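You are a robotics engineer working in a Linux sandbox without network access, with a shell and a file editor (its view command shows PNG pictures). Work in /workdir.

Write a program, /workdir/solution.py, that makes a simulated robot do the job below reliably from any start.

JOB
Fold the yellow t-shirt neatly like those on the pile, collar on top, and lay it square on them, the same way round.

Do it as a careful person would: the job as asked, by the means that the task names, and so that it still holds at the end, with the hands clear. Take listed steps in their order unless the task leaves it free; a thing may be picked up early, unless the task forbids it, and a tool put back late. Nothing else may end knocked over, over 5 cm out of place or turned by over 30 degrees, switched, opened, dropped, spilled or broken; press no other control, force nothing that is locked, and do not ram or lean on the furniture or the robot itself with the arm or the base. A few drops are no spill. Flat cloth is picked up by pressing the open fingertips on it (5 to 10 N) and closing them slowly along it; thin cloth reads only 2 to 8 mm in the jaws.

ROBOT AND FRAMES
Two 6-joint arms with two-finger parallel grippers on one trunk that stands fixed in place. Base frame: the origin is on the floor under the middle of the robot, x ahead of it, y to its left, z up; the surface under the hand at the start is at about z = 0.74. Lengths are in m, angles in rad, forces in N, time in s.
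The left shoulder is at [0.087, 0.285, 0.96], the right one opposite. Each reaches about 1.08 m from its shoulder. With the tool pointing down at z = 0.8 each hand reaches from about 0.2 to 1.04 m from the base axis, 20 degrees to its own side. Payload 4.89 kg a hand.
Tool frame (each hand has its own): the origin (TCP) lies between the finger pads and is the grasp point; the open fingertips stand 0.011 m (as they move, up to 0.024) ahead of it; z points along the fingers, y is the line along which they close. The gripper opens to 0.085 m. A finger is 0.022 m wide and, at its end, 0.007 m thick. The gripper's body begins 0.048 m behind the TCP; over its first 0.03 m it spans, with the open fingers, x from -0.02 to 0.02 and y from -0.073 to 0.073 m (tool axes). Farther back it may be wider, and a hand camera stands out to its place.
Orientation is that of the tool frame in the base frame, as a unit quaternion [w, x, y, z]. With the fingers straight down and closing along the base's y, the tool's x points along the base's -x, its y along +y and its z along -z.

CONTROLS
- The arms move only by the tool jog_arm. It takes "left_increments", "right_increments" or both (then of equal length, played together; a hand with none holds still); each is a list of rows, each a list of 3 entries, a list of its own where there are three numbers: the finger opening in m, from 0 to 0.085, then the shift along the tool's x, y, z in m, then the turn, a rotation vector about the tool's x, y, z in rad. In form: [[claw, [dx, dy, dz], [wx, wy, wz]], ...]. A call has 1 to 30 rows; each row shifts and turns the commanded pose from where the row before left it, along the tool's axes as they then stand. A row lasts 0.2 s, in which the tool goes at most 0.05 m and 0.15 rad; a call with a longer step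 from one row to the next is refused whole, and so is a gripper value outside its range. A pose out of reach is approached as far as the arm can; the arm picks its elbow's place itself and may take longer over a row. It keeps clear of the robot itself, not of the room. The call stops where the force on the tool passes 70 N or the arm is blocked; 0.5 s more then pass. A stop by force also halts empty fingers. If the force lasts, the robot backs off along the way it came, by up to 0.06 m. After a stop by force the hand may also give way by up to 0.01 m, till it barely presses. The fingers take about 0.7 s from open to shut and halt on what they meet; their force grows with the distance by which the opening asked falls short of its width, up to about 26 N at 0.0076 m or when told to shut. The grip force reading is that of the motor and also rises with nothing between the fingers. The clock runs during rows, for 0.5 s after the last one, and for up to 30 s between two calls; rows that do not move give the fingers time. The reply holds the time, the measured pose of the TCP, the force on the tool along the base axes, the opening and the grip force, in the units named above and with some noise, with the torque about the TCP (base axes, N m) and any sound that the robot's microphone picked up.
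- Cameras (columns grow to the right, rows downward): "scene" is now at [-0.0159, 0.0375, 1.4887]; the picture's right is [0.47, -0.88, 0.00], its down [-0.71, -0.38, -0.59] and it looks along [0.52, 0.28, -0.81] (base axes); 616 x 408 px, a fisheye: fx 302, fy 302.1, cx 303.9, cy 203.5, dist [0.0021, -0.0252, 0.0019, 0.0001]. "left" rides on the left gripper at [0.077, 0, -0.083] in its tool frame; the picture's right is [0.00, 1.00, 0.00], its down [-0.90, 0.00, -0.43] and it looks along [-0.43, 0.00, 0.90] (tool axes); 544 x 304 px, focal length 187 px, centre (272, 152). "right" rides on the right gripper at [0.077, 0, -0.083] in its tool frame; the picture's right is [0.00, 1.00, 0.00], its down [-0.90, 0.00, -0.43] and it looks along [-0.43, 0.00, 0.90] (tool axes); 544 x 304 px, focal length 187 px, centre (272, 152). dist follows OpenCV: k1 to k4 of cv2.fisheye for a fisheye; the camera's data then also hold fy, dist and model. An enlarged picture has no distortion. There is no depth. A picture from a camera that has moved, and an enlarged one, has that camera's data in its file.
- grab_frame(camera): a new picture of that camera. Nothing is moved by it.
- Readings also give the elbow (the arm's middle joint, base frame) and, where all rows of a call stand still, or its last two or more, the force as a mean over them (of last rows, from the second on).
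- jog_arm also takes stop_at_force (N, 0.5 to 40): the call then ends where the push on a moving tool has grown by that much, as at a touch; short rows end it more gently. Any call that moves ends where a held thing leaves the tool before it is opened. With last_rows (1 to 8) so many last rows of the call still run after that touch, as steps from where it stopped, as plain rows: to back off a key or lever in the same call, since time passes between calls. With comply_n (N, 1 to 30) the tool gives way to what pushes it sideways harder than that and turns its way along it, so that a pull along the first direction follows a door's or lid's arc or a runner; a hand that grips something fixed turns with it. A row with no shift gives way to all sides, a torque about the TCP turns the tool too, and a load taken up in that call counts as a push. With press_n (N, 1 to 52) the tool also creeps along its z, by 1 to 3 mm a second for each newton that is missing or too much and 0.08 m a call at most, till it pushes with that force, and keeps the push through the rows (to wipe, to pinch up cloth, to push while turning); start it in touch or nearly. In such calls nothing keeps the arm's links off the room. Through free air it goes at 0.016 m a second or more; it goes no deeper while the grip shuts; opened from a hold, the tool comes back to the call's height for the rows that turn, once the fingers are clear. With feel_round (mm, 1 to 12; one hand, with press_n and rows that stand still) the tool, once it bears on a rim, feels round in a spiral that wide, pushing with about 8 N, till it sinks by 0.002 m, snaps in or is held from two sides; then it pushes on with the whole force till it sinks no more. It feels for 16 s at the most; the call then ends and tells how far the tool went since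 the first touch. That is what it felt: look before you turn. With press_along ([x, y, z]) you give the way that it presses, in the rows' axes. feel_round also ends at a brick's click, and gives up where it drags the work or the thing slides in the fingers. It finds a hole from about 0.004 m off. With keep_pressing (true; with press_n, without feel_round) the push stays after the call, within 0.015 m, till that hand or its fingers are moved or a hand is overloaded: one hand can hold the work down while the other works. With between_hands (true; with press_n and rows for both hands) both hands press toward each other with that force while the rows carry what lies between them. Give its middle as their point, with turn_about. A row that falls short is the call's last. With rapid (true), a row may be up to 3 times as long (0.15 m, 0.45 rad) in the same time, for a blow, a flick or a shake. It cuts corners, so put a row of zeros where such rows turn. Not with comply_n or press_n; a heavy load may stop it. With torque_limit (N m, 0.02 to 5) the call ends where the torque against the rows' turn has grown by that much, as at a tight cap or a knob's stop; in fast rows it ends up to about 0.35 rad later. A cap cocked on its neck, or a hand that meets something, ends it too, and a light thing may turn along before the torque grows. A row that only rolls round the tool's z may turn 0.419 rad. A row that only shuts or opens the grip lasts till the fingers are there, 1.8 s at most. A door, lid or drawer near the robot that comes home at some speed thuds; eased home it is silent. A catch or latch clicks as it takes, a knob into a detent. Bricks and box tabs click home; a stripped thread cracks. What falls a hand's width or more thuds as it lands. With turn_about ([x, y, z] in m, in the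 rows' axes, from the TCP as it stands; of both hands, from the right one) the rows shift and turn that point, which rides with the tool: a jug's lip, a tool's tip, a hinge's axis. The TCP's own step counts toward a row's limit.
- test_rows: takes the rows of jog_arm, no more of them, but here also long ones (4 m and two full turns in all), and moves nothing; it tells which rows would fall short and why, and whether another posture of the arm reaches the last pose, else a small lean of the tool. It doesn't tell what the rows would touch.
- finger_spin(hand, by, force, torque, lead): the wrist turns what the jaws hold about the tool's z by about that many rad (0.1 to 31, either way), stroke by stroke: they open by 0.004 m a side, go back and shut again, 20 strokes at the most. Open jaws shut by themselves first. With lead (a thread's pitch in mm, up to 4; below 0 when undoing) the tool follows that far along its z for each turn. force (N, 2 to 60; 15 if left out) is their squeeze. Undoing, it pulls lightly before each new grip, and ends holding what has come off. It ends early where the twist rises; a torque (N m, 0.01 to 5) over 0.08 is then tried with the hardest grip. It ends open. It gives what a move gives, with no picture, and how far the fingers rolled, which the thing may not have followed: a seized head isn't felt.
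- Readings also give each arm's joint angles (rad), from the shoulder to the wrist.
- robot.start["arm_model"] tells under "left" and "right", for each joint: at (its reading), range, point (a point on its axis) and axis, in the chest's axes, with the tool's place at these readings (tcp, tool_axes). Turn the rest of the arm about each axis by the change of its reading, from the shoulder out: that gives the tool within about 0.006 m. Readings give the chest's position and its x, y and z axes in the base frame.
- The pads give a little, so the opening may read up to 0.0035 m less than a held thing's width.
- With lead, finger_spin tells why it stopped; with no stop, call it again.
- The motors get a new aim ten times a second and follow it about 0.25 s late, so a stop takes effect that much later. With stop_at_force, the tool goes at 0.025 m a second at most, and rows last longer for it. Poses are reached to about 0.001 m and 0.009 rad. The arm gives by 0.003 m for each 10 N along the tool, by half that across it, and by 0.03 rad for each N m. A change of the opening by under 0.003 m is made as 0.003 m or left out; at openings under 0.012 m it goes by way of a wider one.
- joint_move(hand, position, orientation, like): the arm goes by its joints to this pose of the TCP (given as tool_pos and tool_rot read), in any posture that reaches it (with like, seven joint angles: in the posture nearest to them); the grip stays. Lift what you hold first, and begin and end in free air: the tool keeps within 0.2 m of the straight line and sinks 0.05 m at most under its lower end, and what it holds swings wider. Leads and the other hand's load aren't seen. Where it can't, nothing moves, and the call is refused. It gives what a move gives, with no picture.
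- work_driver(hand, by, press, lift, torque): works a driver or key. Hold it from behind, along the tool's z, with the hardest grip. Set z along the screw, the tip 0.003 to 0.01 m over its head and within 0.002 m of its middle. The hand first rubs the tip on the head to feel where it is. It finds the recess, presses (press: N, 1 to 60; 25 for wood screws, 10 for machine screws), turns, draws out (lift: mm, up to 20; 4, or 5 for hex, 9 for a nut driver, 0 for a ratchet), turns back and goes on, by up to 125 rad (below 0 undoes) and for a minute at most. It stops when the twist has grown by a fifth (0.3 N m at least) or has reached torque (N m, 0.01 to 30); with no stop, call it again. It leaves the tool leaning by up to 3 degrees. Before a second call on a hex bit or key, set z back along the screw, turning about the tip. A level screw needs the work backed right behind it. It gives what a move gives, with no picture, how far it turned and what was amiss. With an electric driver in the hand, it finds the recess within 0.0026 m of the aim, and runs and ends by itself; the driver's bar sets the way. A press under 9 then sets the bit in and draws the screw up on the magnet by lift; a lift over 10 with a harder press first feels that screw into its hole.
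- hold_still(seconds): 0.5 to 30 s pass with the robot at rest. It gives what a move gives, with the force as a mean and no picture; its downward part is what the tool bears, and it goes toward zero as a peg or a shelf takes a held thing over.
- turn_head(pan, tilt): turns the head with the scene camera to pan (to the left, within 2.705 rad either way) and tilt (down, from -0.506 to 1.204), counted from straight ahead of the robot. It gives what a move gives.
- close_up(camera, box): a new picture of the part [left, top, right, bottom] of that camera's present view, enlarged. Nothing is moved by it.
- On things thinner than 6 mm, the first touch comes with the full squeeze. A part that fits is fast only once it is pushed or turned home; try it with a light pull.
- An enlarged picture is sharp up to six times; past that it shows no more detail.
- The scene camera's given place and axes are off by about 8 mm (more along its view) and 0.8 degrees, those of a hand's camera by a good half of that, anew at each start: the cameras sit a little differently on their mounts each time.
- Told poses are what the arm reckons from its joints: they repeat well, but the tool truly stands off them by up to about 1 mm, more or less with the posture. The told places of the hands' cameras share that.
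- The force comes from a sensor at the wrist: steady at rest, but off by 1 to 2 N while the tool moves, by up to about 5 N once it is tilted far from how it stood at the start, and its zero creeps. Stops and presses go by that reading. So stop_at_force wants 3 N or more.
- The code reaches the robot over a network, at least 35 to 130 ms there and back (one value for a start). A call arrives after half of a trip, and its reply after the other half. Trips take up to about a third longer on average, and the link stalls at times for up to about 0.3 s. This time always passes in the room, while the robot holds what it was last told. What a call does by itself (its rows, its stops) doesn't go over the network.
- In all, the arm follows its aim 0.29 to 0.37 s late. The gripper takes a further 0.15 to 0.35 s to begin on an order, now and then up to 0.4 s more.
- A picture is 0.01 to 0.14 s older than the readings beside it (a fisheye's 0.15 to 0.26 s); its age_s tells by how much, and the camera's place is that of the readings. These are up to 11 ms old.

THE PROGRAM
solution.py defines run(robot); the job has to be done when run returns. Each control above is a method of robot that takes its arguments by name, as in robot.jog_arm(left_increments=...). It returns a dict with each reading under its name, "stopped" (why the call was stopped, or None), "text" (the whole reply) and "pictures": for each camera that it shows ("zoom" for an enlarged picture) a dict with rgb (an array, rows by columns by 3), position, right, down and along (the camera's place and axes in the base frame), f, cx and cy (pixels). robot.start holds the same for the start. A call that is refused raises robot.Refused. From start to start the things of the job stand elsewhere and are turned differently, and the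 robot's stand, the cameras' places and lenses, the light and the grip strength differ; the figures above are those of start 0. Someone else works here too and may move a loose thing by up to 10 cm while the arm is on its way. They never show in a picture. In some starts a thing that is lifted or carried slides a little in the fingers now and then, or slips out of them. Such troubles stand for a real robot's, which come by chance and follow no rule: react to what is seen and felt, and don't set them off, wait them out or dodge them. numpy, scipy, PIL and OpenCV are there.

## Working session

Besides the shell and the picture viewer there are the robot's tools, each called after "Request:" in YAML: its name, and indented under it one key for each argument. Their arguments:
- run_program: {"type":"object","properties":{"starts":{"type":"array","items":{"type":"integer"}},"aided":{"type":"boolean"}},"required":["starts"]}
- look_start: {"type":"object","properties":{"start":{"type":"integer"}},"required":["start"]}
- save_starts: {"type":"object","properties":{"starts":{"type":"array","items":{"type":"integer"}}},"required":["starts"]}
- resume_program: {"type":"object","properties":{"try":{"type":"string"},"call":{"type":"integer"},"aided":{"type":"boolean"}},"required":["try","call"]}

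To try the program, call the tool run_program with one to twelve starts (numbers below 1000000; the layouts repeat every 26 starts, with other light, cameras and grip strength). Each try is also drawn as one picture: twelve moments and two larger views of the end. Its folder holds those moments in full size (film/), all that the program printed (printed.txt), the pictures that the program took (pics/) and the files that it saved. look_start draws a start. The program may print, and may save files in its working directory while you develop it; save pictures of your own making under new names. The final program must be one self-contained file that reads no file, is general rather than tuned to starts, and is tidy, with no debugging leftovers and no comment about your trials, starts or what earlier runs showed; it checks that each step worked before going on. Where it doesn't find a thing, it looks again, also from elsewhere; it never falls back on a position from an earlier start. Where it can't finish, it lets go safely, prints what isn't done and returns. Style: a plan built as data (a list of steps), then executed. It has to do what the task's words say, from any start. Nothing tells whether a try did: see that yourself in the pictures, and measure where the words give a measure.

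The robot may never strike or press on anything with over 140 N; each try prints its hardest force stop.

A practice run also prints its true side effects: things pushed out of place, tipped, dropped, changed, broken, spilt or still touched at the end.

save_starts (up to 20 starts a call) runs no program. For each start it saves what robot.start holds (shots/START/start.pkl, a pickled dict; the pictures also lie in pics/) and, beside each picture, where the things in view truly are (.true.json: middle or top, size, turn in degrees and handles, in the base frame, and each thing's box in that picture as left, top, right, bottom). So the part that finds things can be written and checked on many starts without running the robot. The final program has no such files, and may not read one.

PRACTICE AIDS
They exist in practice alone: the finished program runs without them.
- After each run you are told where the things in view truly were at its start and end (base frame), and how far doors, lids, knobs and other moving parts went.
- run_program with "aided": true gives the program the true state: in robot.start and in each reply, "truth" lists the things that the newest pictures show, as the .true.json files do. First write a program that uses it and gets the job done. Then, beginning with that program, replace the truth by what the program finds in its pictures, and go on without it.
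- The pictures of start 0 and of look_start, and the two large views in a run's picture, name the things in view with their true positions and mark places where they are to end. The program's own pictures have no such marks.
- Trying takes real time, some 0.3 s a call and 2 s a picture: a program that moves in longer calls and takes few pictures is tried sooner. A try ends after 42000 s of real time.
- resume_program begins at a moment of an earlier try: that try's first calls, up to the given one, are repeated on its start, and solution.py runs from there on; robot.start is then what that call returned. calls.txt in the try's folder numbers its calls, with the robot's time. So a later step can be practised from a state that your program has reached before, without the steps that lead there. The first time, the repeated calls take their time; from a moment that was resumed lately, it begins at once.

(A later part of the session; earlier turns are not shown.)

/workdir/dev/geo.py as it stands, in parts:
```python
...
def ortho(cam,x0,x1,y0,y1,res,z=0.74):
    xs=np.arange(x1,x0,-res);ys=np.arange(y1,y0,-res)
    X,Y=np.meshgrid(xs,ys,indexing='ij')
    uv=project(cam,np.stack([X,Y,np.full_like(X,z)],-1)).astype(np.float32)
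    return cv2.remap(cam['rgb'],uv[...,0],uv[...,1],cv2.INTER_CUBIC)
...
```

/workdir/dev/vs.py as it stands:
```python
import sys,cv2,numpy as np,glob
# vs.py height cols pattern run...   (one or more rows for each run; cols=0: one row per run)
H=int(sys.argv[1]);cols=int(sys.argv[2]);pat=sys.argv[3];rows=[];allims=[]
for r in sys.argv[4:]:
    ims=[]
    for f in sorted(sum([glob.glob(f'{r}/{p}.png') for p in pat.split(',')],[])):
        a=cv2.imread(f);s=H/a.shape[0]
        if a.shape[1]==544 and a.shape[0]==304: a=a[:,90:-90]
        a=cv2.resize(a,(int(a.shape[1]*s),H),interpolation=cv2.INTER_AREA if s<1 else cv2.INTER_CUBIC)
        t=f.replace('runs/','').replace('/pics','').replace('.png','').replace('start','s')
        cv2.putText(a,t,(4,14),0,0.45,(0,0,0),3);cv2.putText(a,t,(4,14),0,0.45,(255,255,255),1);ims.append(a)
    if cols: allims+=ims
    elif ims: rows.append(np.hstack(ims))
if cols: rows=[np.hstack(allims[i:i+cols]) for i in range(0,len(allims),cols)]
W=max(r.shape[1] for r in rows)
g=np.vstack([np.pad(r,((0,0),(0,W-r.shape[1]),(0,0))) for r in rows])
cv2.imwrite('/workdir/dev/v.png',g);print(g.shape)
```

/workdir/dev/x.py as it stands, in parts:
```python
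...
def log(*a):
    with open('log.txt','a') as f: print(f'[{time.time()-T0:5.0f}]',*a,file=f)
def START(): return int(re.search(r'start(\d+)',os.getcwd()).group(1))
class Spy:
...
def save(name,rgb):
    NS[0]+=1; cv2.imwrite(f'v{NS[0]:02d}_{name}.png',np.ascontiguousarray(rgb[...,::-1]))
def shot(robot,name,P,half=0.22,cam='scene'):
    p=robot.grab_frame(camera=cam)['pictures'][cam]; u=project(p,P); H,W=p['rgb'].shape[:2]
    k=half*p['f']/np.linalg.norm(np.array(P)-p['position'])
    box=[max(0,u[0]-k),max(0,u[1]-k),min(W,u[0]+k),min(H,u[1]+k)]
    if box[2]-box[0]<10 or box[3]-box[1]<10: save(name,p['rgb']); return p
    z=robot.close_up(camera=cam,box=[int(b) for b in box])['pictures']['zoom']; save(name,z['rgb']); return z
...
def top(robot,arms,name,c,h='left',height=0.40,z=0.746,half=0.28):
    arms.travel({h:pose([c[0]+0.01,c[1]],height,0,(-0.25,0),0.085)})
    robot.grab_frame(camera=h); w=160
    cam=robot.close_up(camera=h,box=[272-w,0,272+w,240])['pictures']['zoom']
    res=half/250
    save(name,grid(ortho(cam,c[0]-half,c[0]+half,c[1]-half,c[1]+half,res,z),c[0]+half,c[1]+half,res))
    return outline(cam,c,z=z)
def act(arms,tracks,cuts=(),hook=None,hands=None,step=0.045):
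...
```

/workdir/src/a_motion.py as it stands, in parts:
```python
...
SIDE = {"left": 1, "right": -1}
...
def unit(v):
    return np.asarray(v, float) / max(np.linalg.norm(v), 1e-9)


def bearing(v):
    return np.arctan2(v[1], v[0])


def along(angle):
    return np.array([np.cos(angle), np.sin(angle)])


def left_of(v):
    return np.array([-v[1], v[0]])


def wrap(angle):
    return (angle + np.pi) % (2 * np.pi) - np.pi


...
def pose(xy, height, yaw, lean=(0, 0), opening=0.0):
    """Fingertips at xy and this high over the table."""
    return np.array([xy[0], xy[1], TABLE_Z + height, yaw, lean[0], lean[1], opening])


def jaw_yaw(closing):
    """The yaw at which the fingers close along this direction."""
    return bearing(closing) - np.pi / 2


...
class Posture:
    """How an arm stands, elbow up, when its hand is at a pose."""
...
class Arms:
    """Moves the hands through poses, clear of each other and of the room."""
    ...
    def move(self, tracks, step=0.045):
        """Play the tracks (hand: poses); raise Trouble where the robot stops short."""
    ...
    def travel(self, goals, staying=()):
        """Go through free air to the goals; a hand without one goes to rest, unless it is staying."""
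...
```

Request:
run_program:
  starts: [0,1,2,4,5,7,8,12,14,16,19,21]
  aided: true

```text
start 0: the program crashed; ended at 7 s after 7 calls; force stops 0; side effects: none; picture: runs/011_start0/film.png
truly, at the start (base frame, m): yellow t-shirt middle [0.766, 0.18, 0.774], its own corners (two of the hem, then the upper outer ends) [[0.749, 0.148, 0.741], [0.75, 0.207, 0.741], [0.722, 0.27, 0.741], [0.817, 0.136, 0.741]], the middle of its top edge [0.763, 0.211, 0.803], 18% lying open
truly, at the end (base frame, m): yellow t-shirt middle [0.766, 0.18, 0.774], its own corners (two of the hem, then the upper outer ends) [[0.749, 0.148, 0.741], [0.75, 0.207, 0.741], [0.722, 0.27, 0.741], [0.817, 0.136, 0.741]], the middle of its top edge [0.763, 0.211, 0.803], 18% lying open
Traceback (most recent call last):
  File "solution.py", line 10, in run
    pc=np.array([v for n,v in robot.truth.items() if 'red' in n][0]['centre'][:2]); log(robot.truth)
                ~~~~~~~~~~~~~~~~~~~~~~~~~~~~~~~~~~~~~~~~~~~~~~~~^^^
IndexError: list index out of range

start 1: the program ran to its end; ended at 37 s after 24 calls; force stops 0; side effects: wj tee is still touched; picture: runs/011_start1/film.png
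truly, at the start (base frame, m): yellow t-shirt middle [0.523, 0.015, 0.774], its own corners (two of the hem, then the upper outer ends) [[0.492, -0.005, 0.741], [0.521, 0.047, 0.741], [0.525, 0.115, 0.741], [0.547, -0.047, 0.741]], the middle of its top edge [0.534, 0.044, 0.803], 17% lying open
truly, at the end (base frame, m): yellow t-shirt middle [0.54, -0.001, 0.756], its own corners (two of the hem, then the upper outer ends) [[0.474, -0.205, 0.743], [0.488, -0.116, 0.763], [0.541, 0.186, 0.804], [0.552, -0.141, 0.745]], the middle of its top edge [0.505, 0.103, 0.742], 35% lying open; folded red t-shirt middle [0.445, -0.665, 0.771], turned -89.0 degrees

start 2: the program crashed; ended at 8 s after 7 calls; force stops 0; side effects: none; picture: runs/011_start2/film.png
truly, at the start (base frame, m): yellow t-shirt middle [0.696, -0.197, 0.774], its own corners (two of the hem, then the upper outer ends) [[0.702, -0.233, 0.741], [0.667, -0.185, 0.741], [0.606, -0.153, 0.741], [0.763, -0.201, 0.741]], the middle of its top edge [0.675, -0.175, 0.803], 17% lying open
truly, at the end (base frame, m): yellow t-shirt middle [0.696, -0.197, 0.774], its own corners (two of the hem, then the upper outer ends) [[0.702, -0.233, 0.741], [0.667, -0.185, 0.741], [0.606, -0.153, 0.741], [0.763, -0.201, 0.741]], the middle of its top edge [0.675, -0.175, 0.803], 17% lying open
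Traceback (most recent call last):
  File "solution.py", line 10, in run
    pc=np.array([v for n,v in robot.truth.items() if 'red' in n][0]['centre'][:2]); log(robot.truth)
                ~~~~~~~~~~~~~~~~~~~~~~~~~~~~~~~~~~~~~~~~~~~~~~~~^^^
IndexError: list index out of range

start 4: the program crashed; ended at 8 s after 7 calls; force stops 0; side effects: none; picture: runs/011_start4/film.png
truly, at the start (base frame, m): yellow t-shirt middle [0.588, -0.145, 0.774], its own corners (two of the hem, then the upper outer ends) [[0.564, -0.172, 0.741], [0.579, -0.115, 0.741], [0.566, -0.047, 0.741], [0.627, -0.199, 0.741]], the middle of its top edge [0.592, -0.114, 0.803], 17% lying open
truly, at the end (base frame, m): yellow t-shirt middle [0.588, -0.145, 0.774], its own corners (two of the hem, then the upper outer ends) [[0.564, -0.172, 0.741], [0.579, -0.115, 0.741], [0.566, -0.047, 0.741], [0.627, -0.199, 0.741]], the middle of its top edge [0.592, -0.114, 0.803], 17% lying open
Traceback (most recent call last):
  File "solution.py", line 10, in run
    pc=np.array([v for n,v in robot.truth.items() if 'red' in n][0]['centre'][:2]); log(robot.truth)
                ~~~~~~~~~~~~~~~~~~~~~~~~~~~~~~~~~~~~~~~~~~~~~~~~^^^
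IndexError: list index out of range

start 5: the program crashed; ended at 8 s after 7 calls; force stops 0; side effects: none; picture: runs/011_start5/film.png
truly, at the start (base frame, m): yellow t-shirt middle [0.656, -0.02, 0.774], its own corners (two of the hem, then the upper outer ends) [[0.635, -0.051, 0.741], [0.642, 0.008, 0.741], [0.62, 0.073, 0.741], [0.702, -0.069, 0.741]], the middle of its top edge [0.655, 0.01, 0.803], 18% lying open
truly, at the end (base frame, m): yellow t-shirt middle [0.656, -0.02, 0.774], its own corners (two of the hem, then the upper outer ends) [[0.635, -0.051, 0.741], [0.642, 0.008, 0.741], [0.62, 0.073, 0.741], [0.702, -0.069, 0.741]], the middle of its top edge [0.655, 0.01, 0.803], 18% lying open
Traceback (most recent call last):
  File "solution.py", line 10, in run
    pc=np.array([v for n,v in robot.truth.items() if 'red' in n][0]['centre'][:2]); log(robot.truth)
                ~~~~~~~~~~~~~~~~~~~~~~~~~~~~~~~~~~~~~~~~~~~~~~~~^^^
IndexError: list index out of range

start 7: the program ran to its end; ended at 41 s after 24 calls; force stops 0; side effects: wj tee is still touched; picture: runs/011_start7/film.png
truly, at the start (base frame, m): yellow t-shirt middle [0.717, 0.376, 0.774], its own corners (two of the hem, then the upper outer ends) [[0.691, 0.35, 0.741], [0.709, 0.406, 0.741], [0.699, 0.474, 0.741], [0.753, 0.319, 0.741]], the middle of its top edge [0.722, 0.406, 0.803], 18% lying open; folded red t-shirt middle [0.695, -0.315, 0.771], turned -89.0 degrees; folded teal t-shirt middle [0.705, -0.311, 0.75], turned -91.0 degrees
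truly, at the end (base frame, m): yellow t-shirt middle [0.654, 0.374, 0.755], its own corners (two of the hem, then the upper outer ends) [[0.625, 0.138, 0.747], [0.733, 0.278, 0.742], [0.685, 0.58, 0.776], [0.596, 0.25, 0.748]], the middle of its top edge [0.601, 0.463, 0.742], 39% lying open; folded red t-shirt middle [0.695, -0.315, 0.771], turned -89.0 degrees; folded teal t-shirt middle [0.705, -0.311, 0.75], turned -91.0 degrees

start 8: the program crashed; ended at 7 s after 7 calls; force stops 0; side effects: none; picture: runs/011_start8/film.png
truly, at the start (base frame, m): yellow t-shirt middle [0.665, -0.011, 0.774], its own corners (two of the hem, then the upper outer ends) [[0.657, -0.046, 0.741], [0.643, 0.011, 0.741], [0.599, 0.064, 0.741], [0.726, -0.04, 0.741]], the middle of its top edge [0.654, 0.018, 0.803], 17% lying open
truly, at the end (base frame, m): yellow t-shirt middle [0.665, -0.011, 0.774], its own corners (two of the hem, then the upper outer ends) [[0.657, -0.046, 0.741], [0.643, 0.011, 0.741], [0.599, 0.064, 0.741], [0.726, -0.04, 0.741]], the middle of its top edge [0.654, 0.018, 0.803], 17% lying open
Traceback (most recent call last):
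  File "solution.py", line 10, in run
    pc=np.array([v for n,v in robot.truth.items() if 'red' in n][0]['centre'][:2]); log(robot.truth)
                ~~~~~~~~~~~~~~~~~~~~~~~~~~~~~~~~~~~~~~~~~~~~~~~~^^^
IndexError: list index out of range

start 12: the program crashed; ended at 8 s after 7 calls; force stops 0; side effects: none; picture: runs/011_start12/film.png
truly, at the start (base frame, m): yellow t-shirt middle [0.701, -0.233, 0.774], its own corners (two of the hem, then the upper outer ends) [[0.683, -0.265, 0.741], [0.684, -0.206, 0.741], [0.656, -0.143, 0.741], [0.751, -0.277, 0.741]], the middle of its top edge [0.697, -0.202, 0.803], 18% lying open
truly, at the end (base frame, m): yellow t-shirt middle [0.701, -0.233, 0.774], its own corners (two of the hem, then the upper outer ends) [[0.683, -0.265, 0.741], [0.684, -0.206, 0.741], [0.656, -0.143, 0.741], [0.751, -0.277, 0.741]], the middle of its top edge [0.697, -0.202, 0.803], 18% lying open
Traceback (most recent call last):
  File "solution.py", line 10, in run
    pc=np.array([v for n,v in robot.truth.items() if 'red' in n][0]['centre'][:2]); log(robot.truth)
                ~~~~~~~~~~~~~~~~~~~~~~~~~~~~~~~~~~~~~~~~~~~~~~~~^^^
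IndexError: list index out of range

start 14: the program crashed; ended at 8 s after 7 calls; force stops 0; side effects: none; picture: runs/011_start14/film.png
truly, at the start (base frame, m): yellow t-shirt middle [0.729, 0.1, 0.774], its own corners (two of the hem, then the upper outer ends) [[0.758, 0.123, 0.741], [0.734, 0.068, 0.741], [0.737, 0.0, 0.741], [0.7, 0.159, 0.741]], the middle of its top edge [0.721, 0.07, 0.803], 17% lying open
truly, at the end (base frame, m): yellow t-shirt middle [0.729, 0.1, 0.774], its own corners (two of the hem, then the upper outer ends) [[0.758, 0.123, 0.741], [0.734, 0.068, 0.741], [0.737, 0.0, 0.741], [0.7, 0.159, 0.741]], the middle of its top edge [0.721, 0.07, 0.803], 17% lying open
Traceback (most recent call last):
  File "solution.py", line 10, in run
    pc=np.array([v for n,v in robot.truth.items() if 'red' in n][0]['centre'][:2]); log(robot.truth)
                ~~~~~~~~~~~~~~~~~~~~~~~~~~~~~~~~~~~~~~~~~~~~~~~~^^^
IndexError: list index out of range

start 16: the program crashed; ended at 7 s after 7 calls; force stops 0; side effects: none; picture: runs/011_start16/film.png
truly, at the start (base frame, m): yellow t-shirt middle [0.779, 0.001, 0.774], its own corners (two of the hem, then the upper outer ends) [[0.805, 0.027, 0.741], [0.788, -0.029, 0.741], [0.798, -0.097, 0.741], [0.743, 0.057, 0.741]], the middle of its top edge [0.774, -0.029, 0.803], 17% lying open
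truly, at the end (base frame, m): yellow t-shirt middle [0.779, 0.001, 0.774], its own corners (two of the hem, then the upper outer ends) [[0.805, 0.027, 0.741], [0.788, -0.029, 0.741], [0.798, -0.097, 0.741], [0.743, 0.057, 0.741]], the middle of its top edge [0.774, -0.029, 0.803], 17% lying open
Traceback (most recent call last):
  File "solution.py", line 10, in run
    pc=np.array([v for n,v in robot.truth.items() if 'red' in n][0]['centre'][:2]); log(robot.truth)
                ~~~~~~~~~~~~~~~~~~~~~~~~~~~~~~~~~~~~~~~~~~~~~~~~^^^
IndexError: list index out of range

start 19: the program crashed; ended at 7 s after 7 calls; force stops 0; side effects: none; picture: runs/011_start19/film.png
truly, at the start (base frame, m): yellow t-shirt middle [0.676, -0.003, 0.774], its own corners (two of the hem, then the upper outer ends) [[0.677, -0.04, 0.741], [0.648, 0.012, 0.741], [0.593, 0.052, 0.741], [0.742, -0.016, 0.741]], the middle of its top edge [0.658, 0.022, 0.803], 17% lying open
truly, at the end (base frame, m): yellow t-shirt middle [0.676, -0.003, 0.774], its own corners (two of the hem, then the upper outer ends) [[0.677, -0.04, 0.741], [0.648, 0.012, 0.741], [0.593, 0.052, 0.741], [0.742, -0.016, 0.741]], the middle of its top edge [0.658, 0.022, 0.803], 17% lying open
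Traceback (most recent call last):
  File "solution.py", line 10, in run
    pc=np.array([v for n,v in robot.truth.items() if 'red' in n][0]['centre'][:2]); log(robot.truth)
                ~~~~~~~~~~~~~~~~~~~~~~~~~~~~~~~~~~~~~~~~~~~~~~~~^^^
IndexError: list index out of range

start 21: the program crashed; ended at 7 s after 7 calls; force stops 0; side effects: none; picture: runs/011_start21/film.png
truly, at the start (base frame, m): yellow t-shirt middle [0.649, 0.107, 0.774], its own corners (two of the hem, then the upper outer ends) [[0.666, 0.139, 0.741], [0.665, 0.08, 0.741], [0.693, 0.017, 0.741], [0.598, 0.151, 0.741]], the middle of its top edge [0.652, 0.076, 0.803], 18% lying open
truly, at the end (base frame, m): yellow t-shirt middle [0.649, 0.107, 0.774], its own corners (two of the hem, then the upper outer ends) [[0.666, 0.139, 0.741], [0.665, 0.08, 0.741], [0.693, 0.017, 0.741], [0.598, 0.151, 0.741]], the middle of its top edge [0.652, 0.076, 0.803], 18% lying open
Traceback (most recent call last):
  File "solution.py", line 10, in run
    pc=np.array([v for n,v in robot.truth.items() if 'red' in n][0]['centre'][:2]); log(robot.truth)
                ~~~~~~~~~~~~~~~~~~~~~~~~~~~~~~~~~~~~~~~~~~~~~~~~^^^
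IndexError: list index out of range
```

```bash
cd /workdir; python dev/vs.py 330 8 'v*hang,v*ortho' $(for s in 0 1 2 4 5 7 8 12 14 16 19 21; do echo runs/011_start$s; done)
```

```text
(330, 2640, 3)
```

View /workdir/dev/v.png

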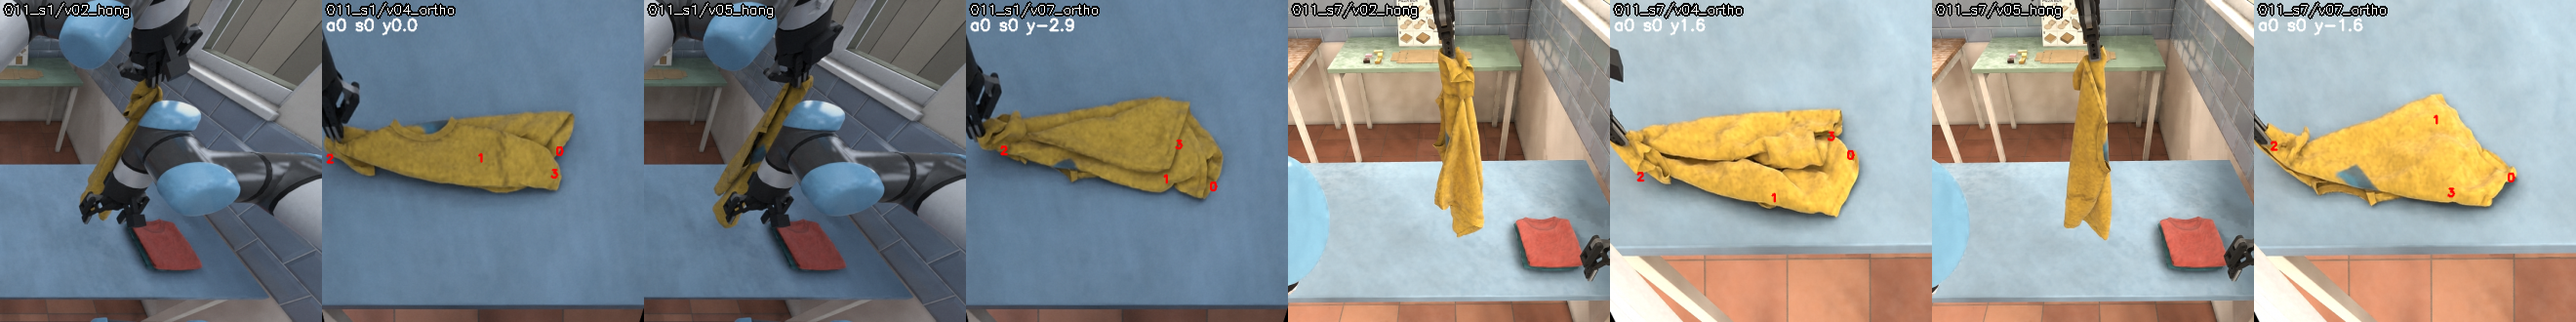

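```bash
cd /workdir; ls runs/011_start0/pics | head -20; python dev/vs.py 280 6 'pics/00[1-9]_scene,pics/01[0-2]_scene' runs/011_start{0,2,4,12,14,19}; grep -h truth runs/011_start{1,7}/log.txt | cut -c1-220 | uniq
```

```text
000_left.json
000_left.png
000_right.json
000_right.png
000_scene.json
000_scene.png
003_scene.json
003_scene.png
005_scene.json
005_scene.png
007_scene.json
007_scene.png
(840, 2532, 3)
[    7]   truth {'top_z': 0.855, 'own_corners': [[0.492, -0.005, 0.741], [0.521, 0.047, 0.741], [0.525, 0.115, 0.741], [0.547, -0.047, 0.741]], 'neck': [0.534, 0.044, 0.803], 'lies_open': 0.17}
[   12]   truth {'top_z': 0.855, 'own_corners': [[0.492, -0.005, 0.741], [0.521, 0.047, 0.741], [0.525, 0.115, 0.741], [0.547, -0.047, 0.741]], 'neck': [0.534, 0.044, 0.803], 'lies_open': 0.17}
[   16]   truth {'top_z': 0.855, 'own_corners': [[0.492, -0.005, 0.741], [0.521, 0.047, 0.741], [0.525, 0.115, 0.741], [0.547, -0.047, 0.741]], 'neck': [0.534, 0.044, 0.803], 'lies_open': 0.17}
[   21]   truth {'top_z': 0.855, 'own_corners': [[0.492, -0.005, 0.741], [0.521, 0.047, 0.741], [0.525, 0.115, 0.741], [0.547, -0.047, 0.741]], 'neck': [0.534, 0.044, 0.803], 'lies_open': 0.17}
[  124]   truth {'top_z': 1.316, 'own_corners': [[0.556, -0.399, 0.829], [0.591, -0.38, 0.978], [0.519, -0.34, 1.279], [0.481, -0.419, 0.904]], 'neck': [0.517, -0.439, 1.152], 'lies_open': 0.1}
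[  193]   truth {'top_z': 0.803, 'own_corners': [[0.539, -0.186, 0.743], [0.527, -0.04, 0.741], [0.525, 0.242, 0.768], [0.497, -0.177, 0.757]], 'neck': [0.547, 0.063, 0.761], 'lies_open': 0.32}
[  285]   truth {'top_z': 1.314, 'own_corners': [[0.488, -0.343, 0.823], [0.484, -0.403, 0.966], [0.543, -0.399, 1.308], [0.565, -0.331, 0.898]], 'neck': [0.503, -0.319, 1.146], 'lies_open': 0.11}
[  342]   truth {'top_z': 0.809, 'own_corners': [[0.474, -0.205, 0.743], [0.488, -0.116, 0.763], [0.541, 0.186, 0.804], [0.552, -0.141, 0.745]], 'neck': [0.505, 0.103, 0.742], 'lies_open': 0.35}
[    8]   truth {'top_z': 0.855, 'own_corners': [[0.691, 0.35, 0.741], [0.709, 0.406, 0.741], [0.699, 0.474, 0.741], [0.753, 0.319, 0.741]], 'neck': [0.722, 0.406, 0.803], 'lies_open': 0.18}
[   13]   truth {'top_z': 0.855, 'own_corners': [[0.691, 0.35, 0.741], [0.709, 0.406, 0.741], [0.699, 0.474, 0.741], [0.753, 0.319, 0.741]], 'neck': [0.722, 0.406, 0.803], 'lies_open': 0.18}
[   18]   truth {'top_z': 0.855, 'own_corners': [[0.691, 0.35, 0.741], [0.709, 0.406, 0.741], [0.699, 0.474, 0.741], [0.753, 0.319, 0.741]], 'neck': [0.722, 0.406, 0.803], 'lies_open': 0.18}
[   22]   truth {'top_z': 0.855, 'own_corners': [[0.691, 0.35, 0.741], [0.709, 0.406, 0.741], [0.699, 0.474, 0.741], [0.753, 0.319, 0.741]], 'neck': [0.722, 0.406, 0.803], 'lies_open': 0.18}
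[  221]   truth {'top_z': 1.316, 'own_corners': [[0.662, -0.046, 0.83], [0.611, 0.016, 0.977], [0.628, -0.015, 1.292], [0.708, -0.067, 0.913]], 'neck': [0.695, 0.013, 1.153], 'lies_open': 0.1}
[  287]   truth {'top_z': 0.806, 'own_corners': [[0.667, 0.169, 0.742], [0.587, 0.311, 0.742], [0.626, 0.562, 0.788], [0.701, 0.205, 0.746]], 'neck': [0.691, 0.449, 0.742], 'lies_open': 0.4}
[  361]   truth {'top_z': 1.318, 'own_corners': [[0.659, -0.042, 0.822], [0.716, -0.018, 0.968], [0.685, 0.003, 1.288], [0.635, 0.031, 0.897]], 'neck': [0.606, -0.023, 1.146], 'lies_open': 0.1}
[  423]   truth {'top_z': 0.807, 'own_corners': [[0.625, 0.138, 0.747], [0.733, 0.278, 0.742], [0.684, 0.58, 0.775], [0.596, 0.25, 0.748]], 'neck': [0.601, 0.463, 0.742], 'lies_open': 0.39}
```

View /workdir/dev/v.png

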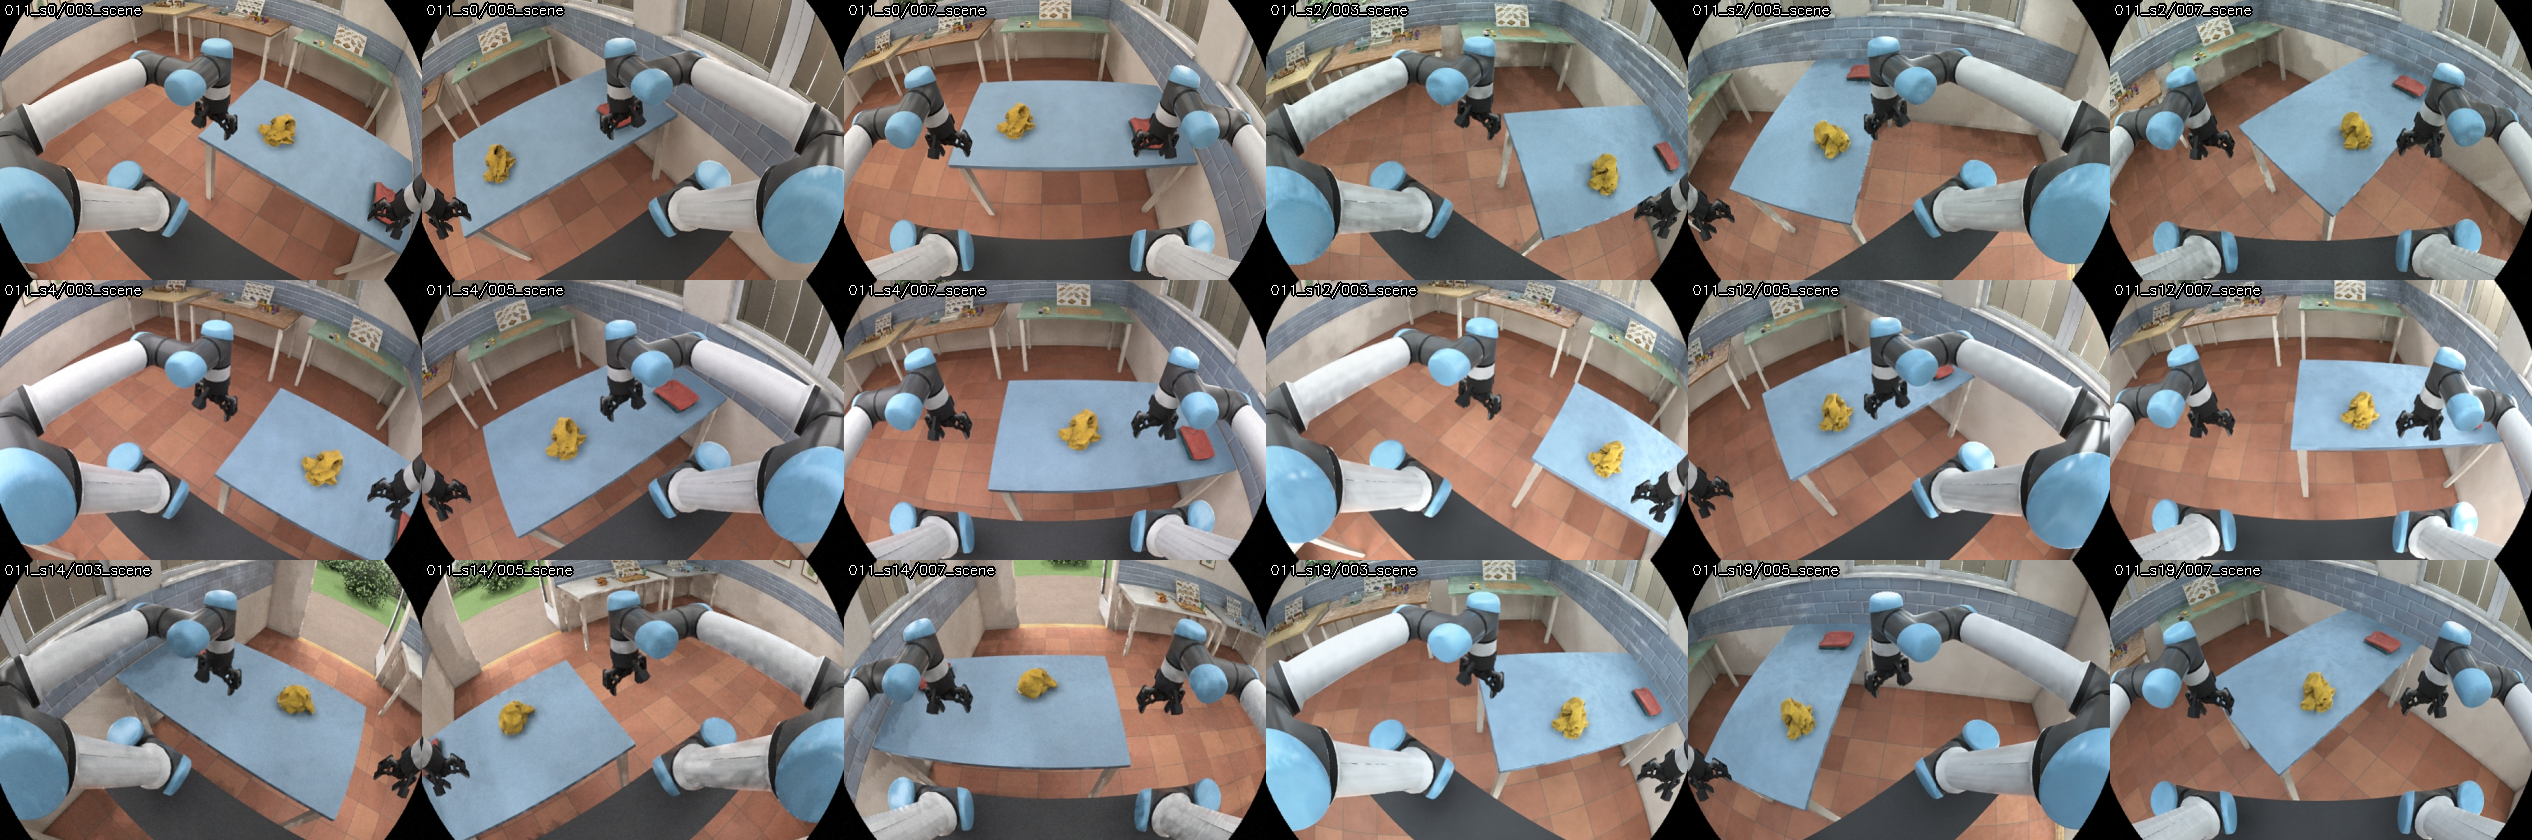

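```bash
cd /workdir && cat >> dev/x.py <<'E'
def guarded(f):
    def run(robot):
        try: f(robot)
        except Exception:
            import traceback; log(traceback.format_exc()); print('EXC',traceback.format_exc().splitlines()[-1])
    return run
def marked(robot,name,q,txt,z=0.75):
    zz=shot(robot,name+'s',[*q,0.75],0.36); res=0.0014
    im=np.ascontiguousarray(ortho(zz,q[0]-0.3,q[0]+0.3,q[1]-0.3,q[1]+0.3,res,z))
    for j,p in enumerate(robot.tee['own_corners']):
        cv2.putText(im,str(j),(int((q[1]+0.3-p[1])/res)-4,int((q[0]+0.3-p[0])/res)+4),0,0.5,(255,0,0),2)
    cv2.putText(im,txt,(5,40),0,0.7,(255,255,255),2)
    save(name,im)
E
cat > solution.py <<'E'
exec(open('/workdir/dev/x.py').read())
V={0:(0.42,0,1,0),2:(0.42,0,1,-0.8),4:(0.42,0,0,0.8),5:(0.36,0,1,1.6),6:(0.42,0.7,1,-1.6),8:(0.42,-0.7,1,2.4),
   12:(0.36,0,0,-2.4),14:(0.42,0,1,0.4),16:(0.50,0,1,-0.4),19:(0.50,0.7,1,1.2),21:(0.50,-0.7,1,-1.2),10:(0.30,0,1,3.1)}
@guarded
def run(robot):
    lay=START()%26; H,y0,across,y1=V[lay]
    robot=Spy(robot); arms=Arms(robot)
    arms.travel({h:pose([0.62,0.3*SIDE[h]],0.56,0,(1.0,0),0.085) for h in SIDE})
    for pan in(0.7,-0.7,0):
        robot.turn_head(pan=pan,tilt=0.85); robot.grab_frame(camera='scene')
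    t=robot.tee; c=np.array(t['centre'][:2]); L=np.array(t['own_corners'][2][:2]); log(robot.truth)
    B=lay in(14,16,21,25); C=lay in(2,8,10,19)
    d=along(-np.pi/2 if B else 3*np.pi/4 if C else np.pi/2); h='right' if B else 'left'
    top(robot,arms,'heap',c,'left' if c[1]>0 else 'right',height=0.36,half=0.18)
    u=unit(L-c)
    if across: g=L-0.005*u; y=jaw_yaw(left_of(u)); op=0.04
    else: g=L-0.014*u; y=jaw_yaw(u); op=0.035
    m=c
    P=lambda s:m+(s-0.25)*d
    y2=y+wrap(bearing(d)-bearing(u))+y0
    opt=act(arms,[[pose(g,0.14,y,opening=op),pose(g,0.02,y,opening=op),pose(g,0.001,y,opening=op),pose(g,0.001,y),pose(g,0.236,y),
        pose(P(0.03),H+0.015,y2),pose(P(0.03),H-0.025,y2),pose(P(0.18),0.6*H-0.005,y2),pose(P(0.45),0.036,y2)]],hands=(h,))
    marked(robot,'ortho',P(0.24),f'H{H} y{y0} a{across}')
    yy=opt[h][-1][3]-y0+y1; hd=Posture(h,pose(P(0.3),0.2,0)).heading; yy=hd+np.clip(wrap(yy-hd),-2.4,2.4)
    off=wrap(yy-opt[h][-1][3]+y0)
    arms.move({h:[pose(P(0.3),0.3,opt[h][-1][3]),pose(P(0.15),0.50,(arms.at[h][3]+yy)/2),pose(P(0),0.52,yy),pose(P(0.06),0.45,yy),pose(P(0.28),0.22,yy),pose(P(0.48),0.036,yy)]})
    marked(robot,'ortho',P(0.25),f'full y{off:.1f} a{across}')
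E
```

```text
(no output)
```

Request:
run_program:
  starts: [0,2,4,5,6,8,12,14,16,19,21,10]
  aided: true

```text
start 0: the program ran to its end; ended at 34 s after 19 calls; force stops 0; side effects: wj tee is still touched; picture: runs/012_start0/film.png
truly, at the start (base frame, m): yellow t-shirt middle [0.766, 0.18, 0.774], its own corners (two of the hem, then the upper outer ends) [[0.749, 0.148, 0.741], [0.75, 0.207, 0.741], [0.722, 0.27, 0.741], [0.817, 0.136, 0.741]], the middle of its top edge [0.763, 0.211, 0.803], 18% lying open
truly, at the end (base frame, m): yellow t-shirt middle [0.765, 0.201, 0.759], its own corners (two of the hem, then the upper outer ends) [[0.759, 0.076, 0.741], [0.762, 0.219, 0.743], [0.765, 0.42, 0.775], [0.736, 0.01, 0.751]], the middle of its top edge [0.688, 0.255, 0.751], 34% lying open

start 2: the program ran to its end; ended at 24 s after 12 calls; force stops 0; side effects: wj tee is still touched; picture: runs/012_start2/film.png
truly, at the start (base frame, m): yellow t-shirt middle [0.696, -0.197, 0.774], its own corners (two of the hem, then the upper outer ends) [[0.702, -0.233, 0.741], [0.667, -0.185, 0.741], [0.606, -0.153, 0.741], [0.763, -0.201, 0.741]], the middle of its top edge [0.675, -0.175, 0.803], 17% lying open
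truly, at the end (base frame, m): yellow t-shirt middle [0.861, -0.363, 1.006], its own corners (two of the hem, then the upper outer ends) [[0.841, -0.362, 0.78], [0.914, -0.295, 0.935], [0.838, -0.346, 1.156], [0.869, -0.388, 0.832]], the middle of its top edge [0.782, -0.406, 1.069], 11% lying open
EXC <run_path>.Trouble: the left hand fell short

start 4: the program ran to its end; ended at 35 s after 19 calls; force stops 0; side effects: wj tee is still touched; picture: runs/012_start4/film.png
truly, at the start (base frame, m): yellow t-shirt middle [0.588, -0.145, 0.774], its own corners (two of the hem, then the upper outer ends) [[0.564, -0.172, 0.741], [0.579, -0.115, 0.741], [0.566, -0.047, 0.741], [0.627, -0.199, 0.741]], the middle of its top edge [0.592, -0.114, 0.803], 17% lying open
truly, at the end (base frame, m): yellow t-shirt middle [0.594, -0.137, 0.754], its own corners (two of the hem, then the upper outer ends) [[0.623, -0.355, 0.742], [0.604, -0.176, 0.742], [0.562, 0.099, 0.761], [0.569, -0.3, 0.744]], the middle of its top edge [0.63, -0.073, 0.753], 39% lying open

start 5: the program ran to its end; ended at 39 s after 19 calls; force stops 0; side effects: wj tee is still touched; picture: runs/012_start5/film.png
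truly, at the start (base frame, m): yellow t-shirt middle [0.656, -0.02, 0.774], its own corners (two of the hem, then the upper outer ends) [[0.635, -0.051, 0.741], [0.642, 0.008, 0.741], [0.62, 0.073, 0.741], [0.702, -0.069, 0.741]], the middle of its top edge [0.655, 0.01, 0.803], 18% lying open
truly, at the end (base frame, m): yellow t-shirt middle [0.673, 0.01, 0.756], its own corners (two of the hem, then the upper outer ends) [[0.644, -0.164, 0.742], [0.679, -0.027, 0.742], [0.644, 0.21, 0.776], [0.677, -0.177, 0.76]], the middle of its top edge [0.601, 0.071, 0.757], 38% lying open

start 6: the program ran to its end; ended at 37 s after 19 calls; force stops 0; side effects: wj tee is still touched; picture: runs/012_start6/film.png
truly, at the start (base frame, m): yellow t-shirt middle [0.563, 0.04, 0.774], its own corners (two of the hem, then the upper outer ends) [[0.545, 0.008, 0.741], [0.547, 0.067, 0.741], [0.52, 0.13, 0.741], [0.613, -0.005, 0.741]], the middle of its top edge [0.561, 0.071, 0.803], 17% lying open
truly, at the end (base frame, m): yellow t-shirt middle [0.534, 0.082, 0.758], its own corners (two of the hem, then the upper outer ends) [[0.581, -0.056, 0.742], [0.562, -0.017, 0.777], [0.574, 0.277, 0.775], [0.502, -0.042, 0.741]], the middle of its top edge [0.598, 0.161, 0.742], 34% lying open

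start 8: the program ran to its end; ended at 40 s after 19 calls; force stops 0; side effects: wj tee is still touched; picture: runs/012_start8/film.png
truly, at the start (base frame, m): yellow t-shirt middle [0.665, -0.011, 0.774], its own corners (two of the hem, then the upper outer ends) [[0.657, -0.046, 0.741], [0.643, 0.011, 0.741], [0.599, 0.064, 0.741], [0.726, -0.04, 0.741]], the middle of its top edge [0.654, 0.018, 0.803], 17% lying open
truly, at the end (base frame, m): yellow t-shirt middle [0.653, 0.057, 0.757], its own corners (two of the hem, then the upper outer ends) [[0.797, -0.114, 0.743], [0.667, -0.058, 0.761], [0.506, 0.138, 0.772], [0.755, -0.045, 0.741]], the middle of its top edge [0.658, 0.167, 0.744], 36% lying open

start 12: the program ran to its end; ended at 32 s after 16 calls; force stops 0; side effects: wj tee is still touched; picture: runs/012_start12/film.png
truly, at the start (base frame, m): yellow t-shirt middle [0.701, -0.233, 0.774], its own corners (two of the hem, then the upper outer ends) [[0.683, -0.265, 0.741], [0.684, -0.206, 0.741], [0.656, -0.143, 0.741], [0.751, -0.277, 0.741]], the middle of its top edge [0.697, -0.202, 0.803], 18% lying open
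truly, at the end (base frame, m): yellow t-shirt middle [0.708, -0.401, 1.01], its own corners (two of the hem, then the upper outer ends) [[0.735, -0.446, 0.783], [0.717, -0.489, 0.924], [0.73, -0.412, 1.247], [0.703, -0.372, 0.842]], the middle of its top edge [0.68, -0.317, 1.084], 11% lying open
EXC <run_path>.Trouble: the left hand fell short

start 14: the program ran to its end; ended at 38 s after 19 calls; force stops 0; side effects: wj tee is still touched; picture: runs/012_start14/film.png
truly, at the start (base frame, m): yellow t-shirt middle [0.729, 0.1, 0.774], its own corners (two of the hem, then the upper outer ends) [[0.758, 0.123, 0.741], [0.734, 0.068, 0.741], [0.737, 0.0, 0.741], [0.7, 0.159, 0.741]], the middle of its top edge [0.721, 0.07, 0.803], 17% lying open
truly, at the end (base frame, m): yellow t-shirt middle [0.716, 0.081, 0.76], its own corners (two of the hem, then the upper outer ends) [[0.748, 0.276, 0.746], [0.727, 0.105, 0.744], [0.735, -0.14, 0.772], [0.732, 0.268, 0.775]], the middle of its top edge [0.789, 0.02, 0.742], 33% lying open

start 16: the program ran to its end; ended at 38 s after 19 calls; force stops 0; side effects: wj tee is still touched; picture: runs/012_start16/film.png
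truly, at the start (base frame, m): yellow t-shirt middle [0.779, 0.001, 0.774], its own corners (two of the hem, then the upper outer ends) [[0.805, 0.027, 0.741], [0.788, -0.029, 0.741], [0.798, -0.097, 0.741], [0.743, 0.057, 0.741]], the middle of its top edge [0.774, -0.029, 0.803], 17% lying open
truly, at the end (base frame, m): yellow t-shirt middle [0.783, -0.016, 0.759], its own corners (two of the hem, then the upper outer ends) [[0.806, 0.113, 0.741], [0.797, 0.025, 0.743], [0.776, -0.238, 0.773], [0.824, 0.166, 0.763]], the middle of its top edge [0.854, -0.084, 0.742], 33% lying open

start 19: the program ran to its end; ended at 39 s after 19 calls; force stops 0; side effects: wj tee is still touched; picture: runs/012_start19/film.png
truly, at the start (base frame, m): yellow t-shirt middle [0.676, -0.003, 0.774], its own corners (two of the hem, then the upper outer ends) [[0.677, -0.04, 0.741], [0.648, 0.012, 0.741], [0.593, 0.052, 0.741], [0.742, -0.016, 0.741]], the middle of its top edge [0.658, 0.022, 0.803], 17% lying open
truly, at the end (base frame, m): yellow t-shirt middle [0.665, 0.017, 0.756], its own corners (two of the hem, then the upper outer ends) [[0.781, -0.138, 0.743], [0.696, 0.021, 0.741], [0.503, 0.154, 0.774], [0.783, -0.14, 0.762]], the middle of its top edge [0.576, 0.011, 0.742], 36% lying open

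start 21: the program ran to its end; ended at 39 s after 19 calls; force stops 0; side effects: wj tee is still touched; picture: runs/012_start21/film.png
truly, at the start (base frame, m): yellow t-shirt middle [0.649, 0.107, 0.774], its own corners (two of the hem, then the upper outer ends) [[0.666, 0.139, 0.741], [0.665, 0.08, 0.741], [0.693, 0.017, 0.741], [0.598, 0.151, 0.741]], the middle of its top edge [0.652, 0.076, 0.803], 18% lying open
truly, at the end (base frame, m): yellow t-shirt middle [0.667, 0.068, 0.763], its own corners (two of the hem, then the upper outer ends) [[0.678, 0.181, 0.742], [0.6, 0.119, 0.741], [0.639, -0.127, 0.775], [0.717, 0.192, 0.741]], the middle of its top edge [0.659, -0.008, 0.742], 29% lying open

start 10: the program ran to its end; ended at 31 s after 16 calls; force stops 0; side effects: wj tee is still touched; picture: runs/012_start10/film.png
truly, at the start (base frame, m): yellow t-shirt middle [0.705, -0.101, 0.774], its own corners (two of the hem, then the upper outer ends) [[0.711, -0.137, 0.741], [0.675, -0.089, 0.741], [0.615, -0.058, 0.741], [0.772, -0.104, 0.741]], the middle of its top edge [0.684, -0.079, 0.803], 17% lying open
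truly, at the end (base frame, m): yellow t-shirt middle [0.862, -0.237, 1.037], its own corners (two of the hem, then the upper outer ends) [[0.886, -0.267, 0.812], [0.837, -0.297, 0.966], [0.854, -0.269, 1.264], [0.91, -0.222, 0.858]], the middle of its top edge [0.921, -0.266, 1.109], 9% lying open
EXC <run_path>.Trouble: the left hand fell short
```

```bash
cd /workdir; python dev/vs.py 380 6 'v*ortho' $(for s in 0 2 4 5 6 8 12 14 16 19 21 10; do echo runs/012_start$s; done)
```

```text
(1520, 2280, 3)
```

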